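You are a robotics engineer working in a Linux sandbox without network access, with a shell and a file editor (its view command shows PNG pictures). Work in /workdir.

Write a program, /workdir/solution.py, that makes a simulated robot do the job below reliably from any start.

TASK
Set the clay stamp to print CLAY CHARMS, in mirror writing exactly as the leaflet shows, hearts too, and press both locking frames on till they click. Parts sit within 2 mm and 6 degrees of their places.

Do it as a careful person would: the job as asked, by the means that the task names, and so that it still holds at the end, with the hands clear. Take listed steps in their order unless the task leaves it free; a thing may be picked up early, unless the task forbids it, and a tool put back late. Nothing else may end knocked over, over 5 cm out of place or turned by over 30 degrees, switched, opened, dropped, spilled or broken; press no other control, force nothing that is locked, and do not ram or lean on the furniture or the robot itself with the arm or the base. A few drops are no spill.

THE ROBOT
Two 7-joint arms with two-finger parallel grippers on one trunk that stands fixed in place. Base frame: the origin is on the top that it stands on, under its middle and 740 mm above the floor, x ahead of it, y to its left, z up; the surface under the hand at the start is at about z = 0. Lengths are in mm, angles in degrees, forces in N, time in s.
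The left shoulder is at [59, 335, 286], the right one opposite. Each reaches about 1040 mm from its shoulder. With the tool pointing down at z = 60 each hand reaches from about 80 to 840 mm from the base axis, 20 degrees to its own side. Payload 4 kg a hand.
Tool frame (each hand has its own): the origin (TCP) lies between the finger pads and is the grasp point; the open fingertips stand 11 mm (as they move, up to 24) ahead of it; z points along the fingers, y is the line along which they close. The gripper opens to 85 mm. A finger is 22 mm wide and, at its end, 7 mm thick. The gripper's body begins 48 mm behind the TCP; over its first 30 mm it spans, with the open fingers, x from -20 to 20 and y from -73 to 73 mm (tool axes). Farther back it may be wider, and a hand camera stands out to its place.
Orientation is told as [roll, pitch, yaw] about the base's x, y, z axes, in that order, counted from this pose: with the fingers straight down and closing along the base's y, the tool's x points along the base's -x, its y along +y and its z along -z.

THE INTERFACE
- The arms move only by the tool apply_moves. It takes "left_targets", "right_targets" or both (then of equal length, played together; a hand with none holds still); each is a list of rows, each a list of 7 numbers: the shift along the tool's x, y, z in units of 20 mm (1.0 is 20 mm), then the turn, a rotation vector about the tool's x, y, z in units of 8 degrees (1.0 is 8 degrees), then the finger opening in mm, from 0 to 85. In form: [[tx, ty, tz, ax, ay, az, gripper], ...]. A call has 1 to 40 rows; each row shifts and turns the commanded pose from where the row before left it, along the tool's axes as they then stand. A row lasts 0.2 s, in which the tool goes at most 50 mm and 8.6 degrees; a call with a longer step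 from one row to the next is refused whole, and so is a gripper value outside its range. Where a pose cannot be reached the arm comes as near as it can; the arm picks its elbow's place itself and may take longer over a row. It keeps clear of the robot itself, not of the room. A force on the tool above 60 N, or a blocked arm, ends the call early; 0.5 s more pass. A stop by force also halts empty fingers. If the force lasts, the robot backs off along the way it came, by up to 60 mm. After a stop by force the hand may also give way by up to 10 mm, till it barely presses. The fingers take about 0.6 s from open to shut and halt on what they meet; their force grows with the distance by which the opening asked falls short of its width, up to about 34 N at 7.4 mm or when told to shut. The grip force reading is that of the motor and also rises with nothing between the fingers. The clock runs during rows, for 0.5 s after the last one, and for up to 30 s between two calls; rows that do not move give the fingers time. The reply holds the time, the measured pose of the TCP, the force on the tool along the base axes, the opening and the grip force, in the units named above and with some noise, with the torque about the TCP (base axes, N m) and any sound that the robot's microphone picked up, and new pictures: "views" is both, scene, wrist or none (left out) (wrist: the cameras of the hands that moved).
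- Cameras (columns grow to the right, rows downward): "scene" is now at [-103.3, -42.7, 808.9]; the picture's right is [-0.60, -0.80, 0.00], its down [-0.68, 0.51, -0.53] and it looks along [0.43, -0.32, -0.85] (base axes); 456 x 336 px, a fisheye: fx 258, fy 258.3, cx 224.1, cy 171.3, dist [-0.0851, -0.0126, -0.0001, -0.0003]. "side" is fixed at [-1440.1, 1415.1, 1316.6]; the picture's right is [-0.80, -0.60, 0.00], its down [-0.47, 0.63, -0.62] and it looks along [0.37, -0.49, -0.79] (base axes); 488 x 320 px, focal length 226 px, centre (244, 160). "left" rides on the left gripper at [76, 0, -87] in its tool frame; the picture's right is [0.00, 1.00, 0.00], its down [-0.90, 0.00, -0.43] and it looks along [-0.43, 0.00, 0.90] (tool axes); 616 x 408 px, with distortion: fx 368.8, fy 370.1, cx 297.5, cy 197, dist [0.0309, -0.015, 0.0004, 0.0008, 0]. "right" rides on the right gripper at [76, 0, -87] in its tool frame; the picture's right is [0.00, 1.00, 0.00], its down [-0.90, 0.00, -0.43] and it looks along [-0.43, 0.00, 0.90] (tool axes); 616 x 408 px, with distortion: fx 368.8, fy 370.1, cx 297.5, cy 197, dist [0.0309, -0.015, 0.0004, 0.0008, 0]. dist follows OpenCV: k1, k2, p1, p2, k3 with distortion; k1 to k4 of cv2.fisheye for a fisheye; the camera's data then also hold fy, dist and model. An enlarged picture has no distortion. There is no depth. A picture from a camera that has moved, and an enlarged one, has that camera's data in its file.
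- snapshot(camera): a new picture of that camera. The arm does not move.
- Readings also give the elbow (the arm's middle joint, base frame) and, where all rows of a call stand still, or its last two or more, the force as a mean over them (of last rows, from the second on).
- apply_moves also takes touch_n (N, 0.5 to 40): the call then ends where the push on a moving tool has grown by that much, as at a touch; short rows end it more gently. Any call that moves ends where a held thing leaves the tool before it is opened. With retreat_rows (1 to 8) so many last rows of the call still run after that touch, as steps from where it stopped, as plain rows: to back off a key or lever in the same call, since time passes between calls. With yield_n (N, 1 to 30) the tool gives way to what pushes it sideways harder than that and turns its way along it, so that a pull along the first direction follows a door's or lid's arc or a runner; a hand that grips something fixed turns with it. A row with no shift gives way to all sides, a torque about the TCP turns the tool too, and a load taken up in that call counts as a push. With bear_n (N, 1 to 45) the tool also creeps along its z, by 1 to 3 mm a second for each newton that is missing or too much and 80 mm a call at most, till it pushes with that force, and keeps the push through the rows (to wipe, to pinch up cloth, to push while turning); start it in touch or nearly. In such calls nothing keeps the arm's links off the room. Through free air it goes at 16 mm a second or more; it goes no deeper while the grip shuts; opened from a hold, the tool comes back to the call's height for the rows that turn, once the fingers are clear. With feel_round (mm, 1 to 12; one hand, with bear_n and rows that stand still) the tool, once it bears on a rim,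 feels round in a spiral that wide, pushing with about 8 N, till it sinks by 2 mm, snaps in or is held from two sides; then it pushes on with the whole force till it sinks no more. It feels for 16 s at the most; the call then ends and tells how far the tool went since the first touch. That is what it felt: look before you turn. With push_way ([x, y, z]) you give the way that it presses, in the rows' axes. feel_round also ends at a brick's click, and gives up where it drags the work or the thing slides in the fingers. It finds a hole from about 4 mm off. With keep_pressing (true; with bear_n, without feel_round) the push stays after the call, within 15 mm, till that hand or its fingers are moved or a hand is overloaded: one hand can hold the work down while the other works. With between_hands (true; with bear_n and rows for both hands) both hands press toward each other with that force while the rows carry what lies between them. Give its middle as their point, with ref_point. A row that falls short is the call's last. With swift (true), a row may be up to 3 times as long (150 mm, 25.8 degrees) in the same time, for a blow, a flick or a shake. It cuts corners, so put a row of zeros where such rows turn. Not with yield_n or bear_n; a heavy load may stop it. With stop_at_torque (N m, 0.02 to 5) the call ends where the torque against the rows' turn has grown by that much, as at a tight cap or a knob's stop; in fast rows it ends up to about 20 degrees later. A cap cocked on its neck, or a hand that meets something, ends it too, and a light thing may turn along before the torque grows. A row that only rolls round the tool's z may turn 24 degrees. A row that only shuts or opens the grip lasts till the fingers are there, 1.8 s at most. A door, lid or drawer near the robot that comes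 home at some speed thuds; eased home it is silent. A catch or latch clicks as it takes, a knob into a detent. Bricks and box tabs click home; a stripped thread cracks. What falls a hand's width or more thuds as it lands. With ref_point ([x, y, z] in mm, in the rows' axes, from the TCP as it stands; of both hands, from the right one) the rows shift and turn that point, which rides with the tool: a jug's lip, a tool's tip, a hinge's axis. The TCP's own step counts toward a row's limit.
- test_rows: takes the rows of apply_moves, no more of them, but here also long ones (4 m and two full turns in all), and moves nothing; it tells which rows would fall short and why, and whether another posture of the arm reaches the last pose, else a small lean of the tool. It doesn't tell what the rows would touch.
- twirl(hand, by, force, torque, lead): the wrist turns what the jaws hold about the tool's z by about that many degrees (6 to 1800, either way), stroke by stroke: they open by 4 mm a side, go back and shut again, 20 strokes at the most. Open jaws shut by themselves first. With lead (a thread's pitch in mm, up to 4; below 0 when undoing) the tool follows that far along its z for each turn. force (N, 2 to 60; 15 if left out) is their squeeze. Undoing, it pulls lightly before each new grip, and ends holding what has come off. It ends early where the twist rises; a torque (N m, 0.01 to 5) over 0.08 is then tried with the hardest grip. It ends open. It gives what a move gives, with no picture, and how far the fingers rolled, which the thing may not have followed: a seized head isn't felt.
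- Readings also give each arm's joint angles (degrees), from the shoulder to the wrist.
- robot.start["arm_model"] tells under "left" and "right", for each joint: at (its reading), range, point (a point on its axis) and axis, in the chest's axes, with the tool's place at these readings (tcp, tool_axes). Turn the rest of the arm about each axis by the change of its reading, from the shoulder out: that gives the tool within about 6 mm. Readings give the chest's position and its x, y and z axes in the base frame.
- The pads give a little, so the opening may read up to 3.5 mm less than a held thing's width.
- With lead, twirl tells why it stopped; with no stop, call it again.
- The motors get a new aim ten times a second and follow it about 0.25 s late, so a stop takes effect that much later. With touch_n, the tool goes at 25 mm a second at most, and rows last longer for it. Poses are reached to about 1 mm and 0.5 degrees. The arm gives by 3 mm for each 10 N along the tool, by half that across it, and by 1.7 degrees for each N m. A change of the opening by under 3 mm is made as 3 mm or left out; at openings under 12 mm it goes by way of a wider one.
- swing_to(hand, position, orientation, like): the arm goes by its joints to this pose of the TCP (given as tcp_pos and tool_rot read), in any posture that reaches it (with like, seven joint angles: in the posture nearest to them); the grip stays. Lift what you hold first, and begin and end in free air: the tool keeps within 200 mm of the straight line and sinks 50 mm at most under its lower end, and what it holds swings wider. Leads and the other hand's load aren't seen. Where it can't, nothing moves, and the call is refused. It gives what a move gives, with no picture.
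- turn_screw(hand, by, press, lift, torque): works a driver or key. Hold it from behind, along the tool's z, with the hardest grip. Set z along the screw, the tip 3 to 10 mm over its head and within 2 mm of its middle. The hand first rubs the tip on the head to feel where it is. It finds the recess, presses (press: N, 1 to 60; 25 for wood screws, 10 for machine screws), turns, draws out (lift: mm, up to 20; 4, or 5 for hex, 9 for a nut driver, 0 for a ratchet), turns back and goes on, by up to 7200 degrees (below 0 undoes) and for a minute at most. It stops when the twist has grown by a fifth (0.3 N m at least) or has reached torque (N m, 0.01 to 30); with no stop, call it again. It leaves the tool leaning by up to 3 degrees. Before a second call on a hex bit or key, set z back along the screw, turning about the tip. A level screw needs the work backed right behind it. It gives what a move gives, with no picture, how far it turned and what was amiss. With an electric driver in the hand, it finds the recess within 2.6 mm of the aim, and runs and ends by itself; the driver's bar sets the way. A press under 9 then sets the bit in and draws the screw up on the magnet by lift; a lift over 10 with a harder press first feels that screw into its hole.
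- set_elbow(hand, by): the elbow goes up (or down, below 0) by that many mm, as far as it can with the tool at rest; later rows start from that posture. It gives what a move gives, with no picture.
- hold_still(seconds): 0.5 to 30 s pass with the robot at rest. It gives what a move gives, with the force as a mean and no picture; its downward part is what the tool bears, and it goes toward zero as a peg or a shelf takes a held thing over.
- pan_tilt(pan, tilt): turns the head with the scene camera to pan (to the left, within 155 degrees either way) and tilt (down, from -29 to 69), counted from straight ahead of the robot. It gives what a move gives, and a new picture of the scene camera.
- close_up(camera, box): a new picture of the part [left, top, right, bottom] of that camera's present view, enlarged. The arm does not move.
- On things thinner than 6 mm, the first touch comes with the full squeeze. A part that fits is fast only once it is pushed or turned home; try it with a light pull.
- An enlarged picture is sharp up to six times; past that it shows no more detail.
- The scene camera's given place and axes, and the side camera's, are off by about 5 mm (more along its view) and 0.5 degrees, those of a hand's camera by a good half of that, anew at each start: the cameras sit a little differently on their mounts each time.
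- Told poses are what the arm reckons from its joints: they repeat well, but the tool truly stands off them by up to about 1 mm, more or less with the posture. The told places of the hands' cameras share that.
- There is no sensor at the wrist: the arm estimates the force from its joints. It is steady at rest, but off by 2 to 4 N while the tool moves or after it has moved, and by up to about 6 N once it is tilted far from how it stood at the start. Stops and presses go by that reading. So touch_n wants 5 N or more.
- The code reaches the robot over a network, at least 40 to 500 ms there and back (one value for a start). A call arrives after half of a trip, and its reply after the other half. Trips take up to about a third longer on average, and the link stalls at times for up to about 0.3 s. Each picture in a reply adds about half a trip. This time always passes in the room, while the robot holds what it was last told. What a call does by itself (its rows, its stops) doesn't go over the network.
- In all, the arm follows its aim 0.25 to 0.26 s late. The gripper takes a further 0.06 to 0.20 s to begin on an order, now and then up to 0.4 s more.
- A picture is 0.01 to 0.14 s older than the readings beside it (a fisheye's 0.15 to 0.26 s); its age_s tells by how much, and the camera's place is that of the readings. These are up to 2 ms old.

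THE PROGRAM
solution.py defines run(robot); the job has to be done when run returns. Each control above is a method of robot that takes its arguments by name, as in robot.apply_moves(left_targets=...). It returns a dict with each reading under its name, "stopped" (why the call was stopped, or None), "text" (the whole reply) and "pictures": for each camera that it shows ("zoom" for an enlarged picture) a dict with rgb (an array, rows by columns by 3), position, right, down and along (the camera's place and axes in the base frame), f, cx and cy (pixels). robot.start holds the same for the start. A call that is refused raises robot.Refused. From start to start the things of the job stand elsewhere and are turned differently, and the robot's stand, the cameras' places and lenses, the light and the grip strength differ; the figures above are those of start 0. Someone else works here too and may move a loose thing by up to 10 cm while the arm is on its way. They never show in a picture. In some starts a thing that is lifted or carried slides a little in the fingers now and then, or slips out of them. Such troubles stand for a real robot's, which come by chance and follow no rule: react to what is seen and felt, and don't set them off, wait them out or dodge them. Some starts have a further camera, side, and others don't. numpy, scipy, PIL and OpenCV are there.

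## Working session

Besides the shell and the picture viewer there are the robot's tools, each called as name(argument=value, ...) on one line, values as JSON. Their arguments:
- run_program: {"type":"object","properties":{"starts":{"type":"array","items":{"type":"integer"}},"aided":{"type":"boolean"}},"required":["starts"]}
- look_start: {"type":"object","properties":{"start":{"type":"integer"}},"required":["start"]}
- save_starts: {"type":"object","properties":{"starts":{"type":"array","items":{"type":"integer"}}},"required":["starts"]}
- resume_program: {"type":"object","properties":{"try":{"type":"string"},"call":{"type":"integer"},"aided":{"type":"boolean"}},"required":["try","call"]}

Start 0 reads:
t: 0.0
left_tcp_pos: [426.3, 172.2, 322.1]
left_tool_rot: [0.0, 0.0, 0.0]
left_ft_force: [0.0, 0.0, 0.0]
left_wrist_torque: [0.0, 0.0, 0.0]
left_grip_width: 85.1
left_gripper_force: 0.0
left_joint angles: [-5.7, 16.2, -38.3, 88.5, 10.2, 78.9, 146.5]
left_elbow: [171.9, 348.0, 691.0]
right_tcp_pos: [423.8, -178.7, 277.7]
right_tool_rot: [0.1, -0.1, 0.0]
right_ft_force: [0.0, 0.0, 0.0]
right_wrist_torque: [0.0, 0.0, 0.0]
right_grip_width: 85.1
right_gripper_force: 0.1
right_joint angles: [-7.6, 17.6, -39.5, 95.6, 11.7, 70.9, 145.6]
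right_elbow: [181.9, -353.1, 688.0]
chest position: [0.0, 0.2, 285.7]
chest axes: [[1.0, 0.0004, 0.0], [-0.0004, 1.0, 0.0], [0.0, 0.0, 1.0]]
head pan, tilt: [-37.0, 57.8]
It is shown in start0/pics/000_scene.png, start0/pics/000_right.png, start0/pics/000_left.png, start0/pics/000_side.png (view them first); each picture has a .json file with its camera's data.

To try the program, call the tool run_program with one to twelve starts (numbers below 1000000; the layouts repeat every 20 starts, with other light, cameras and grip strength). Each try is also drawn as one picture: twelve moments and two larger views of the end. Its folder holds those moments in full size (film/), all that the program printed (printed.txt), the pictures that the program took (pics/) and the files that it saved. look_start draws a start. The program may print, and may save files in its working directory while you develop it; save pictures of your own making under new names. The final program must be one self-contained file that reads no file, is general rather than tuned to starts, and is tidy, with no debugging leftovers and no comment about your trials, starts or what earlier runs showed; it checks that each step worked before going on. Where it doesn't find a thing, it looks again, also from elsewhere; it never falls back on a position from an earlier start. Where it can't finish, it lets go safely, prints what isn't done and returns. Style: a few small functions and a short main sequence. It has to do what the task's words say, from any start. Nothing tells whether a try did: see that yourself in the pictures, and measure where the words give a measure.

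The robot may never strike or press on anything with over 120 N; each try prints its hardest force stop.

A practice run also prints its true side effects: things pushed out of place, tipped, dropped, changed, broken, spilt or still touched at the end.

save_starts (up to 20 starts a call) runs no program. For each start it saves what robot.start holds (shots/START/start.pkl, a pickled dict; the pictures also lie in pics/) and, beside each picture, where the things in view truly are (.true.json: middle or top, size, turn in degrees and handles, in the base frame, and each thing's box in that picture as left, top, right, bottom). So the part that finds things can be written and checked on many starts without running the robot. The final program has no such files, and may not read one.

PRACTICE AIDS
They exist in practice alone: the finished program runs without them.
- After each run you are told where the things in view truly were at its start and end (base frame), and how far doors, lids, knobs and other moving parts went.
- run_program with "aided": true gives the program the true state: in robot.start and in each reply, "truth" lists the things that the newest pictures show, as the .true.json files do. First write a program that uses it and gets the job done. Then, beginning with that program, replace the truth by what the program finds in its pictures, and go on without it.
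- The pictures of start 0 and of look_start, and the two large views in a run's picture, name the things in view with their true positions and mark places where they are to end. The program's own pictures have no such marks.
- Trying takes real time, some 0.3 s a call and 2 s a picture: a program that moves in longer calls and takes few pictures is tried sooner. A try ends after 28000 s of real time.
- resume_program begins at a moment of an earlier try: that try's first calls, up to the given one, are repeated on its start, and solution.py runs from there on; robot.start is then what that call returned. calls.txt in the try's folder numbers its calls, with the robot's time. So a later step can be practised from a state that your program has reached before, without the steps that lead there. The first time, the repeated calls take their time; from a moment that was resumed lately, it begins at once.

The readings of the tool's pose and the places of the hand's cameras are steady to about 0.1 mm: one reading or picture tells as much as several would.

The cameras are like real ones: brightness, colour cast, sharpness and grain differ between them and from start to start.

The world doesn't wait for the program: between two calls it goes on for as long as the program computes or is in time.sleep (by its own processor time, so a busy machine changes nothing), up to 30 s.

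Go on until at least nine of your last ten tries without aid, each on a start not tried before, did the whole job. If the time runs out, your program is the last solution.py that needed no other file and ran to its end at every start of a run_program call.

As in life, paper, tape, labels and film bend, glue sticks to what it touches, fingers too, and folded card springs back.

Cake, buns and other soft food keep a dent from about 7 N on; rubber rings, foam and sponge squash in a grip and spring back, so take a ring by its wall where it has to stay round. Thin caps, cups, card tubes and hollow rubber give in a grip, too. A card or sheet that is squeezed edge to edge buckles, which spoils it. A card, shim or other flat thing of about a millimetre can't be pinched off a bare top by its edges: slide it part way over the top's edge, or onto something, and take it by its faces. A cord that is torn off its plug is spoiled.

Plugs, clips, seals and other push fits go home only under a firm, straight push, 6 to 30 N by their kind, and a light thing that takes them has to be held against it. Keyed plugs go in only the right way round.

```bash
cd /workdir; ls -laR . | head -50; cat start0/pics/*.json | head -150; nproc; free -g; python3 -c "import cv2, scipy, numpy; print(cv2.__version__, scipy.__version__, numpy.__version__)"
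```

```text
.:
total 16
drwxr-xr-x  4 agent agent 4096 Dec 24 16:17 .
drwxr-xr-x 22 root  root  4096 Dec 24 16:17 ..
drwxr-xr-x  2 agent agent 4096 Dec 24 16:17 pics
drwxr-xr-x  3 agent agent 4096 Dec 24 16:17 start0

./pics:
total 8
drwxr-xr-x 2 agent agent 4096 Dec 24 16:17 .
drwxr-xr-x 4 agent agent 4096 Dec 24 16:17 ..

./start0:
total 12
drwxr-xr-x 3 agent agent 4096 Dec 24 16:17 .
drwxr-xr-x 4 agent agent 4096 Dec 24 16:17 ..
drwxr-xr-x 2 agent agent 4096 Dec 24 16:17 pics

./start0/pics:
total 1148
drwxr-xr-x 2 agent agent   4096 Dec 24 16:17 .
drwxr-xr-x 3 agent agent   4096 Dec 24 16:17 ..
-rw-r--r-- 1 agent agent    268 Jan  1  1970 000_left.json
-rw-r--r-- 1 agent agent 379146 Jan  1  1970 000_left.png
-rw-r--r-- 1 agent agent    269 Jan  1  1970 000_right.json
-rw-r--r-- 1 agent agent 270063 Jan  1  1970 000_right.png
-rw-r--r-- 1 agent agent    276 Jan  1  1970 000_scene.json
-rw-r--r-- 1 agent agent 243568 Jan  1  1970 000_scene.png
-rw-r--r-- 1 agent agent    197 Jan  1  1970 000_side.json
-rw-r--r-- 1 agent agent 252383 Jan  1  1970 000_side.png
{"position": [350.0, 172.4, 408.8], "right": [-0.0001, 1.0, 0.001], "down": [0.9026, -0.0004, 0.4303], "along": [0.4303, 0.001, -0.9026], "f": 368.8, "cx": 297.5, "cy": 197.0, "fy": 370.1, "dist": [0.0309, -0.015, 0.0004, 0.0008, 0], "model": "radial", "age_s": 0.027}{"position": [348.0, -178.9, 364.3], "right": [-0.0008, 1.0, 0.0028], "down": [0.9024, -0.0005, 0.431], "along": [0.431, 0.0029, -0.9023], "f": 368.8, "cx": 297.5, "cy": 197.0, "fy": 370.1, "dist": [0.0309, -0.015, 0.0004, 0.0008, 0], "model": "radial", "age_s": 0.041}{"position": [-103.3, -42.7, 808.9], "right": [-0.6016, -0.7988, 0.0], "down": [-0.6762, 0.5093, -0.5324], "along": [0.4253, -0.3203, -0.8465], "f": 258.0, "cx": 224.1, "cy": 171.3, "fy":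 258.3, "dist": [-0.0851, -0.0126, -0.0001, -0.0003], "model": "fisheye", "age_s": 0.172}{"position": [-1440.1, 1415.1, 1316.6], "right": [-0.7994, -0.6008, 0.0], "down": [-0.4718, 0.6277, -0.6192], "along": [0.372, -0.495, -0.7853], "f": 226.2, "cx": 244.0, "cy": 160.0, "age_s": 0.09}2
               total        used        free      shared  buff/cache   available
Mem:               3           0           3           0           0           3
Swap:              0           0           0
4.12.0 1.16.1 2.3.5
```

View /workdir/start0/pics/000_scene.png

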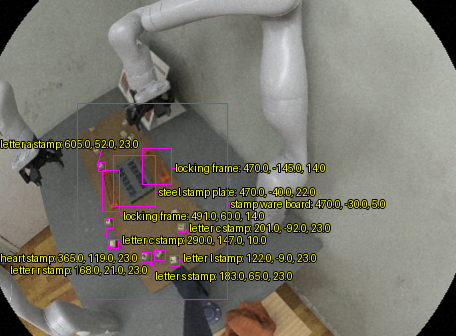

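View /workdir/start0/pics/000_right.png

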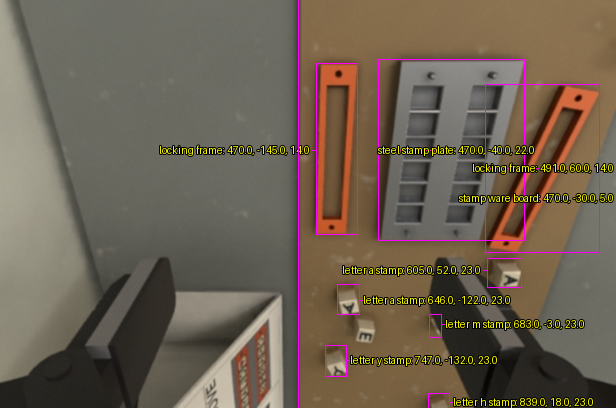

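View /workdir/start0/pics/000_left.png

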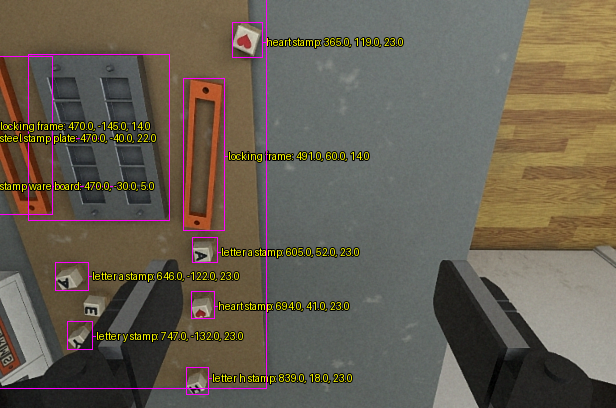

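View /workdir/start0/pics/000_side.png

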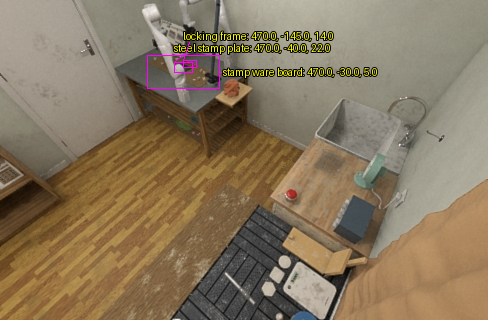

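save_starts(starts=[0,1,2,3,4,5,6,7,8,9,10,11,12,13,14,15,16,17,18,19])

```text
shots/0: start.pkl, pics/000_scene.true.json, pics/000_right.true.json, pics/000_left.true.json, pics/000_side.true.json
shots/1: start.pkl, pics/000_scene.true.json, pics/000_right.true.json, pics/000_left.true.json
shots/2: start.pkl, pics/000_scene.true.json, pics/000_right.true.json, pics/000_left.true.json
shots/3: start.pkl, pics/000_scene.true.json, pics/000_right.true.json, pics/000_left.true.json, pics/000_side.true.json
shots/4: start.pkl, pics/000_scene.true.json, pics/000_right.true.json, pics/000_left.true.json, pics/000_side.true.json
shots/5: start.pkl, pics/000_scene.true.json, pics/000_right.true.json, pics/000_left.true.json, pics/000_side.true.json
shots/6: start.pkl, pics/000_scene.true.json, pics/000_right.true.json, pics/000_left.true.json, pics/000_side.true.json
shots/7: start.pkl, pics/000_scene.true.json, pics/000_right.true.json, pics/000_left.true.json
shots/8: start.pkl, pics/000_scene.true.json, pics/000_right.true.json, pics/000_left.true.json, pics/000_side.true.json
shots/9: start.pkl, pics/000_scene.true.json, pics/000_right.true.json, pics/000_left.true.json
shots/10: start.pkl, pics/000_scene.true.json, pics/000_right.true.json, pics/000_left.true.json, pics/000_side.true.json
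shots/11: start.pkl, pics/000_scene.true.json, pics/000_right.true.json, pics/000_left.true.json, pics/000_side.true.json
shots/12: start.pkl, pics/000_scene.true.json, pics/000_right.true.json, pics/000_left.true.json, pics/000_side.true.json
shots/13: start.pkl, pics/000_scene.true.json, pics/000_right.true.json, pics/000_left.true.json, pics/000_side.true.json
shots/14: start.pkl, pics/000_scene.true.json, pics/000_right.true.json, pics/000_left.true.json, pics/000_side.true.json
shots/15: start.pkl, pics/000_scene.true.json, pics/000_right.true.json, pics/000_left.true.json, pics/000_side.true.json
shots/16: start.pkl, pics/000_scene.true.json, pics/000_right.true.json, pics/000_left.true.json, pics/000_side.true.json
shots/17: start.pkl, pics/000_scene.true.json, pics/000_right.true.json, pics/000_left.true.json, pics/000_side.true.json
shots/18: start.pkl, pics/000_scene.true.json, pics/000_right.true.json, pics/000_left.true.json, pics/000_side.true.json
shots/19: start.pkl, pics/000_scene.true.json, pics/000_right.true.json, pics/000_left.true.json, pics/000_side.true.json
```

```bash
cd /workdir; ls shots/0 shots/0/pics; cat shots/0/pics/000_scene.true.json; echo; cat shots/0/pics/000_right.true.json; echo; python3 -c "
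import pickle
s=pickle.load(open('shots/0/start.pkl','rb'))
for k,v in s.items():
    if k=='pictures':
        for c,p in v.items(): print(c,{a:(b if a!='rgb' else b.shape) for a,b in p.items()})
    else: print(k,repr(v))
"
```

```text
shots/0:
pics
start.pkl

shots/0/pics:
000_left.json
000_left.png
000_left.true.json
000_right.json
000_right.png
000_right.true.json
000_scene.json
000_scene.png
000_scene.true.json
000_side.json
000_side.png
000_side.true.json
{"time_s": 0.0, "things": [{"name": "steel stamp plate", "centre": [470.0, -40.0, 22.0], "size": [180.0, 104.0, 26.0], "yaw": -180.0, "tilt": 0, "foot_top_z": [9.0, 35.0], "box": [113, 155, 155, 206]}, {"name": "heart stamp", "centre": [694.0, 41.0, 23.0], "size": [20.0, 25.0, 28.0], "yaw": -82.0, "tilt": 0, "foot_top_z": [9.0, 37.0]}, {"name": "letter c stamp", "centre": [290.0, 147.0, 10.0], "size": [20.0, 25.0, 28.0], "yaw": 149.0, "tilt": 90, "foot_top_z": [0.0, 20.0], "box": [109, 239, 118, 248]}, {"name": "letter l stamp", "centre": [122.0, -9.0, 23.0], "size": [20.0, 25.0, 28.0], "yaw": 156.0, "tilt": 0, "foot_top_z": [9.0, 37.0], "box": [169, 255, 179, 266]}, {"name": "letter a stamp", "centre": [605.0, 52.0, 23.0], "size": [20.0, 25.0, 28.0], "yaw": 2.0, "tilt": 0, "foot_top_z": [9.0, 37.0], "box": [98, 162, 105, 171]}, {"name": "letter y stamp", "centre": [747.0, -132.0, 23.0], "size": [20.0, 25.0, 28.0], "yaw": -66.0, "tilt": 0, "foot_top_z": [9.0, 37.0]}, {"name": "heart stamp", "centre": [365.0, 119.0, 23.0], "size": [20.0, 25.0, 28.0], "yaw": -111.0, "tilt": 0, "foot_top_z": [9.0, 37.0], "box": [105, 218, 113, 228]}, {"name": "letter c stamp", "centre": [201.0, -92.0, 23.0], "size": [20.0, 25.0, 28.0], "yaw": 50.0, "tilt": 0, "foot_top_z": [9.0, 37.0], "box": [177, 223, 185, 232]}, {"name": "letter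 h stamp", "centre": [839.0, 18.0, 23.0], "size": [20.0, 25.0, 28.0], "yaw": -67.0, "tilt": 0, "foot_top_z": [9.0, 37.0]}, {"name": "letter a stamp", "centre": [646.0, -122.0, 23.0], "size": [20.0, 25.0, 28.0], "yaw": -77.0, "tilt": 0, "foot_top_z": [9.0, 37.0]}, {"name": "letter r stamp", "centre": [168.0, 21.0, 23.0], "size": [20.0, 25.0, 28.0], "yaw": 29.0, "tilt": 0, "foot_top_z": [9.0, 37.0], "box": [154, 250, 165, 260]}, {"name": "letter m stamp", "centre": [683.0, -3.0, 23.0], "size": [20.0, 25.0, 28.0], "yaw": 125.0, "tilt": 0, "foot_top_z": [9.0, 37.0]}, {"name": "letter s stamp", "centre": [183.0, 65.0, 23.0], "size": [20.0, 25.0, 28.0], "yaw": -50.0, "tilt": 0, "foot_top_z": [9.0, 37.0], "box": [141, 252, 151, 262]}, {"name": "locking frame", "centre": [470.0, -145.0, 14.0], "size": [174.0, 32.0, 10.0], "yaw": -180.0, "tilt": 0, "foot_top_z": [9.0, 19.0], "box": [142, 148, 171, 184]}, {"name": "locking frame", "centre": [491.0, 60.0, 14.0], "size": [174.0, 32.0, 10.0], "yaw": -10.0, "tilt": 0, "foot_top_z": [9.0, 19.0], "box": [102, 170, 119, 211]}, {"name": "stamp ware board", "centre": [470.0, -30.0, 5.0], "size": [800.0, 300.0, 9.0], "yaw": -180.0, "tilt": 0, "foot_top_z": [0.0, 9.0], "box": [77, 103, 227, 299]}]}
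{"time_s": 0.0, "things": [{"name": "steel stamp plate", "centre": [470.0, -40.0, 22.0], "size": [180.0, 104.0, 26.0], "yaw": -180.0, "tilt": 0, "foot_top_z": [9.0, 35.0], "box": [378, 59, 524, 240]}, {"name": "heart stamp", "centre": [694.0, 41.0, 23.0], "size": [20.0, 25.0, 28.0], "yaw": -82.0, "tilt": 0, "foot_top_z": [9.0, 37.0]}, {"name": "letter c stamp", "centre": [290.0, 147.0, 10.0], "size": [20.0, 25.0, 28.0], "yaw": 149.0, "tilt": 90, "foot_top_z": [0.0, 20.0]}, {"name": "letter l stamp", "centre": [122.0, -9.0, 23.0], "size": [20.0, 25.0, 28.0], "yaw": 156.0, "tilt": 0, "foot_top_z": [9.0, 37.0]}, {"name": "letter a stamp", "centre": [605.0, 52.0, 23.0], "size": [20.0, 25.0, 28.0], "yaw": 2.0, "tilt": 0, "foot_top_z": [9.0, 37.0], "box": [487, 258, 521, 287]}, {"name": "letter y stamp", "centre": [747.0, -132.0, 23.0], "size": [20.0, 25.0, 28.0], "yaw": -66.0, "tilt": 0, "foot_top_z": [9.0, 37.0], "box": [325, 345, 346, 376]}, {"name": "heart stamp", "centre": [365.0, 119.0, 23.0], "size": [20.0, 25.0, 28.0], "yaw": -111.0, "tilt": 0, "foot_top_z": [9.0, 37.0]}, {"name": "letter c stamp", "centre": [201.0, -92.0, 23.0], "size": [20.0, 25.0, 28.0], "yaw": 50.0, "tilt": 0, "foot_top_z": [9.0, 37.0]}, {"name": "letter h stamp", "centre": [839.0, 18.0, 23.0], "size": [20.0, 25.0, 28.0], "yaw": -67.0, "tilt": 0, "foot_top_z": [9.0, 37.0], "box": [428, 393, 449, 410]}, {"name": "letter a stamp", "centre": [646.0, -122.0, 23.0], "size": [20.0, 25.0, 28.0], "yaw": -77.0, "tilt": 0, "foot_top_z": [9.0, 37.0], "box": [337, 284, 359, 314]}, {"name": "letter r stamp", "centre": [168.0, 21.0, 23.0], "size": [20.0, 25.0, 28.0], "yaw": 29.0, "tilt": 0, "foot_top_z": [9.0, 37.0]}, {"name": "letter m stamp", "centre": [683.0, -3.0, 23.0], "size": [20.0, 25.0, 28.0], "yaw": 125.0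, "tilt": 0, "foot_top_z": [9.0, 37.0], "box": [429, 314, 441, 337]}, {"name": "letter s stamp", "centre": [183.0, 65.0, 23.0], "size": [20.0, 25.0, 28.0], "yaw": -50.0, "tilt": 0, "foot_top_z": [9.0, 37.0]}, {"name": "locking frame", "centre": [470.0, -145.0, 14.0], "size": [174.0, 32.0, 10.0], "yaw": -180.0, "tilt": 0, "foot_top_z": [9.0, 19.0], "box": [316, 63, 357, 234]}, {"name": "locking frame", "centre": [491.0, 60.0, 14.0], "size": [174.0, 32.0, 10.0], "yaw": -10.0, "tilt": 0, "foot_top_z": [9.0, 19.0], "box": [485, 84, 599, 252]}, {"name": "stamp ware board", "centre": [470.0, -30.0, 5.0], "size": [800.0, 300.0, 9.0], "yaw": -180.0, "tilt": 0, "foot_top_z": [0.0, 9.0], "box": [298, -17, 618, 411]}]}
stopped None
text 't: 0.0\nleft_tcp_pos: [426.3, 172.2, 322.1]\nleft_tool_rot: [0.0, 0.0, 0.0]\nleft_ft_force: [0.0, 0.0, 0.0]\nleft_wrist_torque: [0.0, 0.0, 0.0]\nleft_grip_width: 85.1\nleft_gripper_force: 0.0\nleft_joint angles: [-5.7, 16.2, -38.3, 88.5, 10.2, 78.9, 146.5]\nleft_elbow: [171.9, 348.0, 691.0]\nright_tcp_pos: [423.8, -178.7, 277.7]\nright_tool_rot: [0.1, -0.1, 0.0]\nright_ft_force: [0.0, 0.0, 0.0]\nright_wrist_torque: [0.0, 0.0, 0.0]\nright_grip_width: 85.1\nright_gripper_force: 0.1\nright_joint angles: [-7.6, 17.6, -39.5, 95.6, 11.7, 70.9, 145.6]\nright_elbow: [181.9, -353.1, 688.0]\nchest position: [0.0, 0.2, 285.7]\nchest axes: [[1.0, 0.0004, 0.0], [-0.0004, 1.0, 0.0], [0.0, 0.0, 1.0]]\nhead pan, tilt: [-37.0, 57.8]'
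t 0.0
left_tcp_pos [426.3, 172.2, 322.1]
left_tool_rot [0.0, 0.0, 0.0]
left_ft_force [0.0, 0.0, 0.0]
left_wrist_torque [0.0, 0.0, 0.0]
left_grip_width 85.1
left_gripper_force 0.0
left_joint angles [-5.7, 16.2, -38.3, 88.5, 10.2, 78.9, 146.5]
left_elbow [171.9, 348.0, 691.0]
right_tcp_pos [423.8, -178.7, 277.7]
right_tool_rot [0.1, -0.1, 0.0]
right_ft_force [0.0, 0.0, 0.0]
right_wrist_torque [0.0, 0.0, 0.0]
right_grip_width 85.1
right_gripper_force 0.1
right_joint angles [-7.6, 17.6, -39.5, 95.6, 11.7, 70.9, 145.6]
right_elbow [181.9, -353.1, 688.0]
chest position [0.0, 0.2, 285.7]
chest axes [[1.0, 0.0004, 0.0], [-0.0004, 1.0, 0.0], [0.0, 0.0, 1.0]]
head pan, tilt [-37.0, 57.8]
scene {'position': array([-103.3,  -42.7,  808.9]), 'right': array([-0.6016, -0.7988,  0.    ]), 'down': array([-0.6762,  0.5093, -0.5324]), 'along': array([ 0.4253, -0.3203, -0.8465]), 'f': 258.0, 'cx': 224.1, 'cy': 171.3, 'fy': 258.3, 'dist': array([-0.0851, -0.0126, -0.0001, -0.0003]), 'model': 'fisheye', 'age_s': 0.172, 'rgb': (336, 456, 3)}
right {'position': array([ 348. , -178.9,  364.3]), 'right': array([-8.0e-04,  1.0e+00,  2.8e-03]), 'down': array([ 9.024e-01, -5.000e-04,  4.310e-01]), 'along': array([ 0.431 ,  0.0029, -0.9023]), 'f': 368.8, 'cx': 297.5, 'cy': 197.0, 'fy': 370.1, 'dist': array([ 0.0309, -0.015 ,  0.0004,  0.0008,  0.    ]), 'model': 'radial', 'age_s': 0.041, 'rgb': (408, 616, 3)}
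left {'position': array([350. , 172.4, 408.8]), 'right': array([-1.e-04,  1.e+00,  1.e-03]), 'down': array([ 9.026e-01, -4.000e-04,  4.303e-01]), 'along': array([ 0.4303,  0.001 , -0.9026]), 'f': 368.8, 'cx': 297.5, 'cy': 197.0, 'fy': 370.1, 'dist': array([ 0.0309, -0.015 ,  0.0004,  0.0008,  0.    ]), 'model': 'radial', 'age_s': 0.027, 'rgb': (408, 616, 3)}
side {'position': array([-1440.1,  1415.1,  1316.6]), 'right': array([-0.7994, -0.6008,  0.    ]), 'down': array([-0.4718,  0.6277, -0.6192]), 'along': array([ 0.372 , -0.495 , -0.7853]), 'f': 226.2, 'cx': 244.0, 'cy': 160.0, 'age_s': 0.09, 'rgb': (320, 488, 3)}
arm_model {'left': {'at': [-5.69, 16.2, -38.34, 88.46, 10.2, 78.86, 146.49], 'range': [[-175.0, 175.0], [-126.0, 126.0], [-175.0, 175.0], [2.0, 145.0], [-175.0, 175.0], [-117.0, 117.0], [-175.0, 175.0]], 'point': [[60.0, 330.0, -128.3], [59.5, 335.3, 0.0], [117.2, 347.5, 202.1], [172.4, 348.0, 405.2], [339.6, 229.7, 366.1], [426.2, 172.2, 345.7], [426.2, 172.1, 178.2]], 'axis': [[0.0, 0.0, -1.0], [-0.0992, 0.9951, 0.0], [0.2776, 0.0277, 0.9603], [0.5151, 0.8395, -0.1731], [0.8181, -0.5417, -0.1929], [0.5522, 0.8337, 0.0007], [0.0006, 0.0004, -1.0]], 'slides': [False, False, False, False, False, False, False], 'tcp': [426.3, 172.2, 36.2], 'tool_axes': [[-1.0, 0.0001, -0.0006], [0.0001, 1.0, 0.0004], [0.0006, 0.0004, -1.0]]}, 'right': {'at': [-7.64, 17.63, -39.52, 95.56, 11.69, 70.93, 145.64], 'range': [[-175.0, 175.0], [-126.0, 126.0], [-175.0, 175.0], [2.0, 145.0], [-175.0, 175.0], [-117.0, 117.0], [-175.0, 175.0]], 'point': [[60.0, -330.0, -128.3], [59.3, -335.3, 0.0], [121.6, -350.1, 200.5], [181.6, -353.2, 402.3], [341.0, -236.4, 335.8], [423.6, -179.7, 301.4], [423.7, -179.2, 133.9]], 'axis': [[0.0, 0.0, 1.0], [0.1329, 0.9911, 0.0], [-0.3002, 0.0403, -0.953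], [-0.4985, 0.8452, 0.1927], [-0.7804, -0.5343, 0.3248], [-0.5647, 0.8253, 0.001], [-0.001, -0.002, 1.0]], 'slides': [False, False, False, False, False, False, False], 'tcp': [423.8, -178.9, -8.1], 'tool_axes': [[-1.0, -0.0004, -0.001], [-0.0004, 1.0, 0.002], [0.001, 0.002, -1.0]]}}
```

```bash
cd /workdir; cat > mont.py <<'E'
import sys, cv2, numpy as np
def mont(files, out, cols, scale=1):
    ims=[cv2.imread(f) for f in files]
    ims=[cv2.resize(i,None,fx=scale,fy=scale,interpolation=cv2.INTER_CUBIC if scale>1 else cv2.INTER_AREA) for i in ims]
    h=max(i.shape[0] for i in ims); w=max(i.shape[1] for i in ims)
    rows=(len(ims)+cols-1)//cols
    M=np.zeros((rows*h,cols*w,3),np.uint8)
    for k,i in enumerate(ims):
        M[(k//cols)*h:(k//cols)*h+i.shape[0],(k%cols)*w:(k%cols)*w+i.shape[1]]=i
    cv2.imwrite(out,M)
if __name__=='__main__':
    mont(sys.argv[4:],sys.argv[1],int(sys.argv[2]),float(sys.argv[3]))
E
python3 - <<'E'
import pickle,json
for s in range(20):
    st=pickle.load(open(f'/workdir/shots/{s}/start.pkl','rb'))
    print('---',s,st['left_tcp_pos'],st['left_tool_rot'],st['right_tcp_pos'],st['right_tool_rot'],st['head pan, tilt'],st['chest position'],{c:(p['rgb'].shape,p['f'],p.get('model')) for c,p in st['pictures'].items()})
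    T={}
    for c in ['scene','left','right']:
        for t in json.load(open(f'/workdir/shots/{s}/pics/000_{c}.true.json'))['things']:
            T[(t['name'],tuple(t['centre']))]=t
    print('; '.join(f"{t['name'].replace('letter ','').replace(' stamp','')} {[int(x) for x in t['centre']]} y{int(t['yaw'])}"+(f" TILT{t['tilt']}" if t['tilt'] else '') + (f" sz{t['size']}" if 'stamp' not in t['name'][-5:] or t['size']!=[20,25,28] else '') for t in T.values()))
E
```

```text
--- 0 [426.3, 172.2, 322.1] [0.0, 0.0, 0.0] [423.8, -178.7, 277.7] [0.1, -0.1, 0.0] [-37.0, 57.8] [0.0, 0.2, 285.7] {'scene': ((336, 456, 3), 258.0, 'fisheye'), 'right': ((408, 616, 3), 368.8, 'radial'), 'left': ((408, 616, 3), 368.8, 'radial'), 'side': ((320, 488, 3), 226.2, None)}
steel plate [470, -40, 22] y-180 sz[180.0, 104.0, 26.0]; heart [694, 41, 23] y-82; c [290, 147, 10] y149 TILT90; l [122, -9, 23] y156; a [605, 52, 23] y2; y [747, -132, 23] y-66; heart [365, 119, 23] y-111; c [201, -92, 23] y50; h [839, 18, 23] y-67; a [646, -122, 23] y-77; r [168, 21, 23] y29; m [683, -3, 23] y125; s [183, 65, 23] y-50; locking frame [470, -145, 14] y-180 sz[174.0, 32.0, 10.0]; locking frame [491, 60, 14] y-10 sz[174.0, 32.0, 10.0]; stamp ware board [470, -30, 5] y-180 sz[800.0, 300.0, 9.0]
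--- 1 [429.8, 163.9, 339.0] [0.0, 0.0, 0.1] [395.1, -235.6, 313.7] [0.0, -0.1, 0.1] [17.4, 51.7] [0.1, -0.1, 285.9] {'scene': ((336, 456, 3), 258.0, 'fisheye'), 'right': ((408, 616, 3), 368.8, 'radial'), 'left': ((408, 616, 3), 368.8, 'radial')}
steel plate [471, -43, 22] y-180 sz[180.0, 104.0, 26.0]; heart [692, 4, 23] y23; c [350, 78, 23] y-133; l [293, 133, 18] y-21 TILT45; y [739, -32, 23] y-160; heart [145, 52, 23] y145; c [212, -147, 23] y115; h [749, 17, 23] y-159; a [595, -92, 23] y-36; r [262, 74, 23] y92; m [590, -23, 23] y-9; s [280, -163, 23] y111; locking frame [437, -177, 14] y165 sz[174.0, 32.0, 10.0]; locking frame [470, 67, 14] y-180 sz[174.0, 32.0, 10.0]; t [251, -104, 23] y-6; stamp ware board [471, -33, 5] y-180 sz[800.0, 300.0, 9.0]
--- 2 [443.0, 123.9, 275.5] [0.0, 0.0, 0.1] [414.9, -200.1, 298.3] [0.0, 0.0, 0.0] [-20.8, 67.8] [0.2, 0.1, 285.8] {'scene': ((336, 456, 3), 258.0, 'fisheye'), 'right': ((408, 616, 3), 368.8, 'radial'), 'left': ((408, 616, 3), 368.8, 'radial')}
steel plate [470, -40, 22] y-180 sz[180.0, 104.0, 26.0]; heart [661, -7, 23] y-103; c [135, -46, 23] y-8; l [294, -179, 23] y30; a [598, -5, 23] y151; y [744, -149, 23] y167; heart [270, 83, 23] y-94; c [230, -38, 23] y145; h [805, 16, 23] y-18; a [639, -60, 23] y16; r [186, -145, 23] y18; m [586, -53, 23] y77; s [401, -123, 23] y-79; locking frame [535, -184, 13] y158 TILT10 sz[174.0, 32.0, 10.0]; locking frame [470, 70, 14] y-180 sz[174.0, 32.0, 10.0]; stamp ware board [470, -30, 5] y-180 sz[800.0, 300.0, 9.0]
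--- 3 [359.0, 111.4, 354.1] [0.1, 0.0, 0.0] [424.2, -176.6, 250.5] [0.1, 0.1, 0.0] [12.2, 50.2] [-0.1, -0.0, 285.7] {'scene': ((336, 456, 3), 258.0, 'fisheye'), 'right': ((408, 616, 3), 368.8, 'radial'), 'left': ((408, 616, 3), 368.8, 'radial'), 'side': ((320, 488, 3), 252.6, None)}
steel plate [520, -40, 22] y-180 sz[180.0, 104.0, 26.0]; heart [734, 18, 23] y167; c [241, -74, 23] y136; l [200, 22, 23] y-52; a [638, -7, 23] y-67; y [659, -164, 23] y-80; heart [339, -89, 23] y148; c [160, 73, 23] y39; h [894, 37, 23] y87; a [695, -88, 23] y75; r [350, -37, 23] y75; m [712, 61, 23] y38; s [465, 119, 23] y-25; locking frame [462, -155, 14] y8 sz[174.0, 32.0, 10.0]; locking frame [520, 70, 14] y-180 sz[174.0, 32.0, 10.0]; t [300, -100, 23] y-6
--- 4 [444.8, 115.4, 259.8] [0.0, 0.0, 0.0] [416.6, -194.2, 314.0] [0.0, 0.0, 0.0] [27.1, 55.6] [0.0, -0.0, 285.8] {'scene': ((336, 456, 3), 258.0, 'fisheye'), 'right': ((408, 616, 3), 368.8, 'radial'), 'left': ((408, 616, 3), 368.8, 'radial'), 'side': ((320, 488, 3), 231.3, None)}
steel plate [470, -40, 22] y180 sz[180.0, 104.0, 26.0]; heart [690, 22, 23] y-164; c [300, -95, 23] y38; l [128, 75, 23] y-122; a [667, -52, 23] y115; y [773, -171, 23] y4; heart [170, -105, 23] y-134; c [129, -35, 23] y-138; h [772, 51, 23] y-160; a [616, -75, 23] y0; r [308, 81, 23] y-144; m [652, 9, 23] y-174; s [330, 31, 23] y-147; locking frame [475, -189, 13] y156 TILT9 sz[174.0, 32.0, 10.0]; locking frame [470, 70, 14] y-180 sz[174.0, 32.0, 10.0]; stamp ware board [470, -30, 5] y180 sz[800.0, 300.0, 9.0]
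--- 5 [494.7, 224.3, 262.5] [0.0, 0.0, 0.0] [408.5, -211.7, 273.9] [0.0, -0.1, -0.1] [26.0, 50.4] [0.1, 0.0, 285.7] {'scene': ((336, 456, 3), 258.0, 'fisheye'), 'right': ((408, 616, 3), 368.8, 'radial'), 'left': ((408, 616, 3), 368.8, 'radial'), 'side': ((320, 488, 3), 256.3, None)}
steel plate [473, -36, 22] y-179 sz[180.0, 104.0, 26.0]; heart [678, 15, 23] y124; c [297, -157, 23] y60; l [184, 42, 23] y-104; a [623, -2, 23] y105; y [811, -89, 23] y45; heart [188, -27, 23] y148; c [184, -122, 23] y70; h [814, 50, 23] y27; a [660, -44, 23] y-38; r [451, 122, 23] y-128; m [676, 74, 23] y140; s [279, 116, 23] y22; locking frame [440, -185, 13] y53 TILT6 sz[174.0, 32.0, 10.0]; locking frame [471, 74, 14] y-179 sz[174.0, 32.0, 10.0]; t [255, -101, 23] y-5
--- 6 [536.2, 87.5, 305.8] [0.0, 0.0, 0.0] [396.2, -232.9, 301.8] [0.0, 0.0, 0.0] [-21.8, 54.1] [0.1, -0.1, 285.9] {'scene': ((336, 456, 3), 258.0, 'fisheye'), 'right': ((408, 616, 3), 368.8, 'radial'), 'left': ((408, 616, 3), 368.8, 'radial'), 'side': ((320, 488, 3), 216.1, None)}
steel plate [470, -40, 22] y-180 sz[180.0, 104.0, 26.0]; heart [668, -1, 23] y-174; c [314, -112, 23] y13; l [200, -133, 23] y-65; a [594, 29, 23] y-28; y [806, -102, 23] y-106; heart [274, -51, 23] y-78; c [349, 54, 23] y136; h [755, 40, 23] y-180; a [593, -95, 23] y66; r [171, -75, 23] y69; m [678, 69, 23] y-50; s [353, -133, 23] y-16; locking frame [470, -145, 14] y-180 sz[174.0, 32.0, 10.0]; locking frame [470, 70, 14] y-180 sz[174.0, 32.0, 10.0]; stamp ware board [470, -30, 5] y-180 sz[800.0, 300.0, 9.0]
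--- 7 [446.5, 108.8, 313.1] [0.0, 0.0, 0.1] [524.5, -343.1, 285.8] [0.0, 0.0, 0.1] [20.2, 41.1] [0.1, 0.1, 285.8] {'scene': ((336, 456, 3), 258.0, 'fisheye'), 'right': ((408, 616, 3), 368.8, 'radial'), 'left': ((408, 616, 3), 368.8, 'radial')}
steel plate [470, -40, 22] y-180 sz[180.0, 104.0, 26.0]; heart [611, -45, 23] y-32; c [358, 135, 18] y-166 TILT30; l [351, -44, 23] y-165; a [691, 36, 23] y-164; y [626, -171, 23] y-57; heart [141, -85, 23] y-113; c [192, -38, 23] y-65; h [790, 31, 23] y60; a [652, -66, 23] y18; r [261, 42, 23] y157; m [690, -12, 23] y-132; s [241, -43, 23] y-39; locking frame [470, -145, 14] y-180 sz[174.0, 32.0, 10.0]; locking frame [470, 70, 14] y-180 sz[174.0, 32.0, 10.0]; stamp ware board [470, -30, 5] y-180 sz[800.0, 300.0, 9.0]
--- 8 [435.0, 148.6, 344.2] [0.0, 0.1, 0.0] [416.9, -193.7, 329.3] [0.0, 0.0, 0.0] [-29.9, 65.9] [0.1, 0.0, 285.7] {'scene': ((336, 456, 3), 258.0, 'fisheye'), 'right': ((408, 616, 3), 368.8, 'radial'), 'left': ((408, 616, 3), 368.8, 'radial'), 'side': ((320, 488, 3), 256.1, None)}
steel plate [468, -27, 22] y-6 sz[180.0, 104.0, 26.0]; heart [686, 72, 23] y-19; c [133, -17, 23] y-173; l [242, -43, 23] y-132; a [581, -122, 23] y-102; y [798, -47, 23] y-151; heart [318, 56, 23] y-134; c [341, -126, 23] y124; h [791, 92, 23] y18; a [625, -100, 23] y-173; r [209, 27, 23] y94; m [665, -19, 23] y124; locking frame [535, -168, 14] y-178 sz[174.0, 32.0, 10.0]; locking frame [470, 70, 14] y-180 sz[174.0, 32.0, 10.0]; t [250, -100, 23] y-6; stamp ware board [470, -30, 5] y-180 sz[800.0, 300.0, 9.0]
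--- 9 [449.2, 96.2, 276.9] [0.0, 0.1, 0.0] [489.7, -305.6, 332.0] [0.0, 0.0, 0.1] [-19.5, 48.7] [0.0, 0.0, 285.9] {'scene': ((336, 456, 3), 258.0, 'fisheye'), 'right': ((408, 616, 3), 368.8, 'radial'), 'left': ((408, 616, 3), 368.8, 'radial')}
steel plate [470, -40, 22] y-180 sz[180.0, 104.0, 26.0]; heart [632, -128, 23] y-33; c [144, -48, 23] y104; a [693, 44, 23] y17; y [730, -126, 23] y152; heart [304, -94, 23] y146; c [238, 81, 23] y48; h [796, 25, 23] y61; a [588, -4, 23] y-4; r [334, 108, 23] y-119; m [636, 73, 23] y116; s [92, 45, 23] y127; locking frame [429, -138, 14] y0 sz[174.0, 32.0, 10.0]; locking frame [470, 70, 14] y-180 sz[174.0, 32.0, 10.0]; stamp ware board [470, -30, 5] y-180 sz[800.0, 300.0, 9.0]; t [250, -100, 23] y-6
--- 10 [439.2, 136.9, 338.1] [0.0, -0.1, 0.0] [409.0, -210.4, 322.1] [0.0, 0.0, 0.0] [29.1, 67.2] [-0.1, 0.1, 285.8] {'scene': ((336, 456, 3), 258.0, 'fisheye'), 'right': ((408, 616, 3), 368.8, 'radial'), 'left': ((408, 616, 3), 368.8, 'radial'), 'side': ((320, 488, 3), 257.0, None)}
steel plate [470, -40, 22] y-180 sz[180.0, 104.0, 26.0]; heart [687, -2, 23] y80; c [199, -133, 23] y-17; l [344, 55, 23] y-78; a [657, 41, 23] y-2; y [793, -146, 23] y-135; heart [250, -145, 23] y139; c [154, 16, 23] y-39; h [733, 30, 23] y-137; a [590, -71, 23] y90; r [177, -89, 23] y-137; m [613, -115, 23] y-165; s [236, 16, 23] y115; locking frame [482, -157, 14] y-13 sz[174.0, 32.0, 10.0]; locking frame [470, 70, 14] y-180 sz[174.0, 32.0, 10.0]; t [250, -100, 23] y-6
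--- 11 [420.5, 187.8, 345.9] [0.0, 0.1, 0.2] [398.6, -229.7, 334.9] [0.0, 0.1, 0.0] [6.1, 41.4] [0.0, -0.1, 285.9] {'scene': ((336, 456, 3), 258.0, 'fisheye'), 'right': ((408, 616, 3), 368.8, 'radial'), 'left': ((408, 616, 3), 368.8, 'radial'), 'side': ((320, 488, 3), 254.1, None)}
steel plate [470, -40, 22] y-180 sz[180.0, 104.0, 26.0]; heart [684, 46, 23] y-123; c [203, -77, 23] y-162; l [148, -34, 23] y153; a [597, -96, 23] y47; y [655, -165, 23] y118; heart [283, -167, 23] y73; c [289, 80, 23] y-159; h [740, 19, 23] y-3; r [133, -86, 23] y-37; m [613, 78, 23] y173; s [461, 117, 23] y10; locking frame [456, -179, 14] y-166 sz[174.0, 32.0, 10.0]; locking frame [470, 70, 14] y-180 sz[174.0, 32.0, 10.0]; t [250, -100, 23] y-6; stamp ware board [470, -30, 5] y-180 sz[800.0, 300.0, 9.0]
--- 12 [419.6, 186.2, 350.4] [-0.1, 0.0, 0.1] [433.8, -150.6, 345.0] [0.0, 0.1, 0.1] [-16.6, 54.6] [0.1, -0.0, 285.9] {'scene': ((336, 456, 3), 258.0, 'fisheye'), 'right': ((408, 616, 3), 368.8, 'radial'), 'left': ((408, 616, 3), 368.8, 'radial'), 'side': ((320, 488, 3), 313.5, None)}
steel plate [470, -40, 22] y-180 sz[180.0, 104.0, 26.0]; heart [677, -43, 23] y-158; c [193, -115, 23] y171; l [135, 60, 23] y51; a [618, -7, 23] y36; y [831, -32, 23] y124; heart [296, 104, 23] y-79; c [274, 59, 23] y-40; h [823, 103, 23] y169; a [625, -53, 23] y-159; r [556, -213, 10] y-162 TILT90; m [649, 55, 23] y-155; s [104, -19, 23] y-12; locking frame [470, -145, 14] y-180 sz[174.0, 32.0, 10.0]; locking frame [470, 70, 14] y-180 sz[174.0, 32.0, 10.0]; stamp ware board [470, -30, 5] y-180 sz[800.0, 300.0, 9.0]
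--- 13 [444.5, 118.6, 284.3] [0.0, 0.0, 0.0] [420.9, -184.6, 318.8] [0.0, 0.0, 0.0] [-30.5, 65.1] [0.0, 0.1, 286.0] {'scene': ((336, 456, 3), 258.0, 'fisheye'), 'right': ((408, 616, 3), 368.8, 'radial'), 'left': ((408, 616, 3), 368.8, 'radial'), 'side': ((320, 488, 3), 251.5, None)}
steel plate [470, -40, 22] y-180 sz[180.0, 104.0, 26.0]; heart [641, 74, 23] y-20; c [141, 84, 23] y-130; l [198, 61, 23] y-141; a [598, -3, 23] y-124; y [748, -46, 23] y-61; heart [283, -167, 23] y15; c [304, 117, 23] y123; h [734, 101, 23] y151; a [616, -119, 23] y-56; r [117, 26, 23] y-29; m [590, 45, 23] y126; s [369, 154, 11] y159 TILT101; locking frame [469, -181, 14] y136 TILT7 sz[174.0, 32.0, 10.0]; locking frame [470, 70, 14] y-180 sz[174.0, 32.0, 10.0]; stamp ware board [470, -30, 5] y-180 sz[800.0, 300.0, 9.0]
--- 14 [424.2, 178.9, 330.6] [0.1, 0.0, 0.0] [421.4, -185.3, 264.6] [0.0, 0.0, -0.1] [-32.6, 46.2] [-0.1, -0.1, 285.8] {'scene': ((336, 456, 3), 258.0, 'fisheye'), 'right': ((408, 616, 3), 368.8, 'radial'), 'left': ((408, 616, 3), 368.8, 'radial'), 'side': ((320, 488, 3), 212.7, None)}
steel plate [495, -49, 22] y10 sz[180.0, 104.0, 26.0]; heart [670, 51, 23] y4; c [361, -10, 23] y-4; l [160, -92, 23] y0; a [639, -125, 23] y-105; y [794, -156, 23] y-158; heart [383, 151, 12] y13 TILT101; c [210, -12, 23] y-53; h [839, 60, 23] y-153; a [687, -55, 23] y52; r [434, 117, 23] y-176; m [602, 69, 23] y-10; s [142, -16, 23] y139; locking frame [470, -145, 14] y-180 sz[174.0, 32.0, 10.0]; locking frame [470, 70, 14] y-180 sz[174.0, 32.0, 10.0]; stamp ware board [470, -30, 5] y-180 sz[800.0, 300.0, 9.0]
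--- 15 [492.4, 230.0, 255.7] [0.0, 0.0, 0.0] [442.1, -126.9, 326.6] [0.0, 0.0, 0.0] [0.1, 50.5] [-0.0, 0.1, 285.8] {'scene': ((336, 456, 3), 258.0, 'fisheye'), 'right': ((408, 616, 3), 368.8, 'radial'), 'left': ((408, 616, 3), 368.8, 'radial'), 'side': ((320, 488, 3), 256.7, None)}
steel plate [470, -40, 22] y180 sz[180.0, 104.0, 26.0]; heart [678, -32, 23] y-105; c [136, -52, 23] y-174; l [200, 7, 23] y-30; a [589, -4, 23] y124; y [735, -157, 23] y65; heart [115, 17, 23] y-19; c [303, 36, 23] y147; h [792, 27, 23] y57; a [663, 8, 23] y169; r [218, -148, 23] y150; m [595, 76, 23] y-134; s [468, 152, 11] y150 TILT101; locking frame [408, -189, 13] y-54 TILT6 sz[174.0, 32.0, 10.0]; locking frame [470, 70, 14] y-180 sz[174.0, 32.0, 10.0]; stamp ware board [470, -30, 5] y180 sz[800.0, 300.0, 9.0]
--- 16 [499.6, 213.6, 299.2] [0.0, 0.0, 0.0] [427.9, -169.9, 349.7] [0.0, 0.0, -0.1] [8.3, 68.8] [-0.1, 0.1, 285.9] {'scene': ((336, 456, 3), 258.0, 'fisheye'), 'right': ((408, 616, 3), 368.8, 'radial'), 'left': ((408, 616, 3), 368.8, 'radial'), 'side': ((320, 488, 3), 179.8, None)}
steel plate [472, -42, 22] y-179 sz[180.0, 104.0, 26.0]; heart [662, -55, 23] y-40; c [146, -29, 23] y-111; l [351, -63, 23] y21; a [607, -8, 23] y-65; y [849, -97, 23] y-5; heart [213, 36, 23] y94; c [225, -151, 23] y-27; h [723, 72, 23] y176; a [682, -10, 23] y-180; r [301, 55, 23] y1; m [605, -75, 23] y47; s [265, 0, 23] y-118; locking frame [543, -166, 14] y154 sz[174.0, 32.0, 10.0]; locking frame [470, 68, 14] y-179 sz[174.0, 32.0, 10.0]; stamp ware board [471, -32, 5] y-179 sz[800.0, 300.0, 9.0]
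--- 17 [417.8, 193.3, 345.8] [0.0, -0.1, 0.1] [437.1, -142.1, 320.5] [0.0, 0.0, 0.0] [10.3, 43.3] [-0.0, -0.3, 286.0] {'scene': ((336, 456, 3), 258.0, 'fisheye'), 'right': ((408, 616, 3), 368.8, 'radial'), 'left': ((408, 616, 3), 368.8, 'radial'), 'side': ((320, 488, 3), 212.3, None)}
steel plate [470, -40, 22] y180 sz[180.0, 104.0, 26.0]; heart [652, -21, 23] y113; c [194, -83, 23] y-97; l [125, -77, 23] y-128; a [611, -50, 23] y-15; y [731, -171, 23] y-71; heart [324, 142, 10] y-25 TILT90; c [314, -35, 23] y-113; h [834, 30, 23] y-152; a [625, -100, 23] y-173; r [309, -206, 11] y23 TILT101; m [626, 54, 23] y-40; s [125, 117, 23] y-102; locking frame [470, -145, 14] y-180 sz[174.0, 32.0, 10.0]; locking frame [470, 70, 14] y-180 sz[174.0, 32.0, 10.0]; stamp ware board [470, -30, 5] y180 sz[800.0, 300.0, 9.0]
--- 18 [440.8, 131.0, 306.7] [0.0, 0.0, 0.0] [386.8, -248.3, 339.1] [0.1, 0.0, 0.0] [-12.2, 55.2] [0.0, 0.2, 285.7] {'scene': ((336, 456, 3), 258.0, 'fisheye'), 'right': ((408, 616, 3), 368.8, 'radial'), 'left': ((408, 616, 3), 368.8, 'radial'), 'side': ((320, 488, 3), 250.6, None)}
steel plate [545, -26, 22] y-6 sz[180.0, 104.0, 26.0]; heart [728, 32, 23] y-94; c [202, 34, 23] y9; l [140, -16, 23] y-1; a [723, -50, 23] y-155; y [883, -25, 23] y-70; heart [193, -55, 23] y8; c [365, -32, 23] y90; h [806, 72, 23] y-166; a [681, -23, 23] y-158; r [384, -205, 10] y-158 TILT90; m [675, 40, 23] y0; s [406, -35, 23] y82; locking frame [574, -178, 14] y-31 sz[174.0, 32.0, 10.0]; locking frame [520, 70, 14] y-180 sz[174.0, 32.0, 10.0]; stamp ware board [520, -30, 5] y180 sz[800.0, 300.0, 9.0]
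--- 19 [477.4, 258.3, 255.2] [-0.1, 0.0, 0.0] [428.2, -167.9, 356.4] [0.0, 0.0, 0.0] [-8.4, 68.8] [0.2, -0.1, 285.8] {'scene': ((336, 456, 3), 258.0, 'fisheye'), 'right': ((408, 616, 3), 368.8, 'radial'), 'left': ((408, 616, 3), 368.8, 'radial'), 'side': ((320, 488, 3), 259.1, None)}
steel plate [471, -37, 22] y-180 sz[180.0, 104.0, 26.0]; heart [683, -45, 23] y-147; c [124, 47, 23] y160; l [319, 152, 12] y11 TILT101; a [501, -119, 23] y165; y [747, -57, 23] y97; c [125, -54, 23] y-43; h [783, 40, 23] y-126; a [626, -15, 23] y105; r [336, 35, 23] y169; m [599, 28, 23] y7; s [212, 61, 23] y-151; locking frame [380, -170, 14] y18 sz[174.0, 32.0, 10.0]; locking frame [471, 73, 14] y-180 sz[174.0, 32.0, 10.0]; stamp ware board [471, -27, 5] y-180 sz[800.0, 300.0, 9.0]; t [251, -97, 23] y-6
```

```bash
cd /workdir; python3 mont.py m1.png 4 1 $(for i in 0 1 2 3 4 5 6 7 8 9 10 11; do echo shots/$i/pics/000_scene.png; done); python3 mont.py m2.png 3 1 $(for i in 0 1 2 3 4 5 6 7 8; do echo shots/$i/pics/000_right.png; done)
```

```text
(no output)
```

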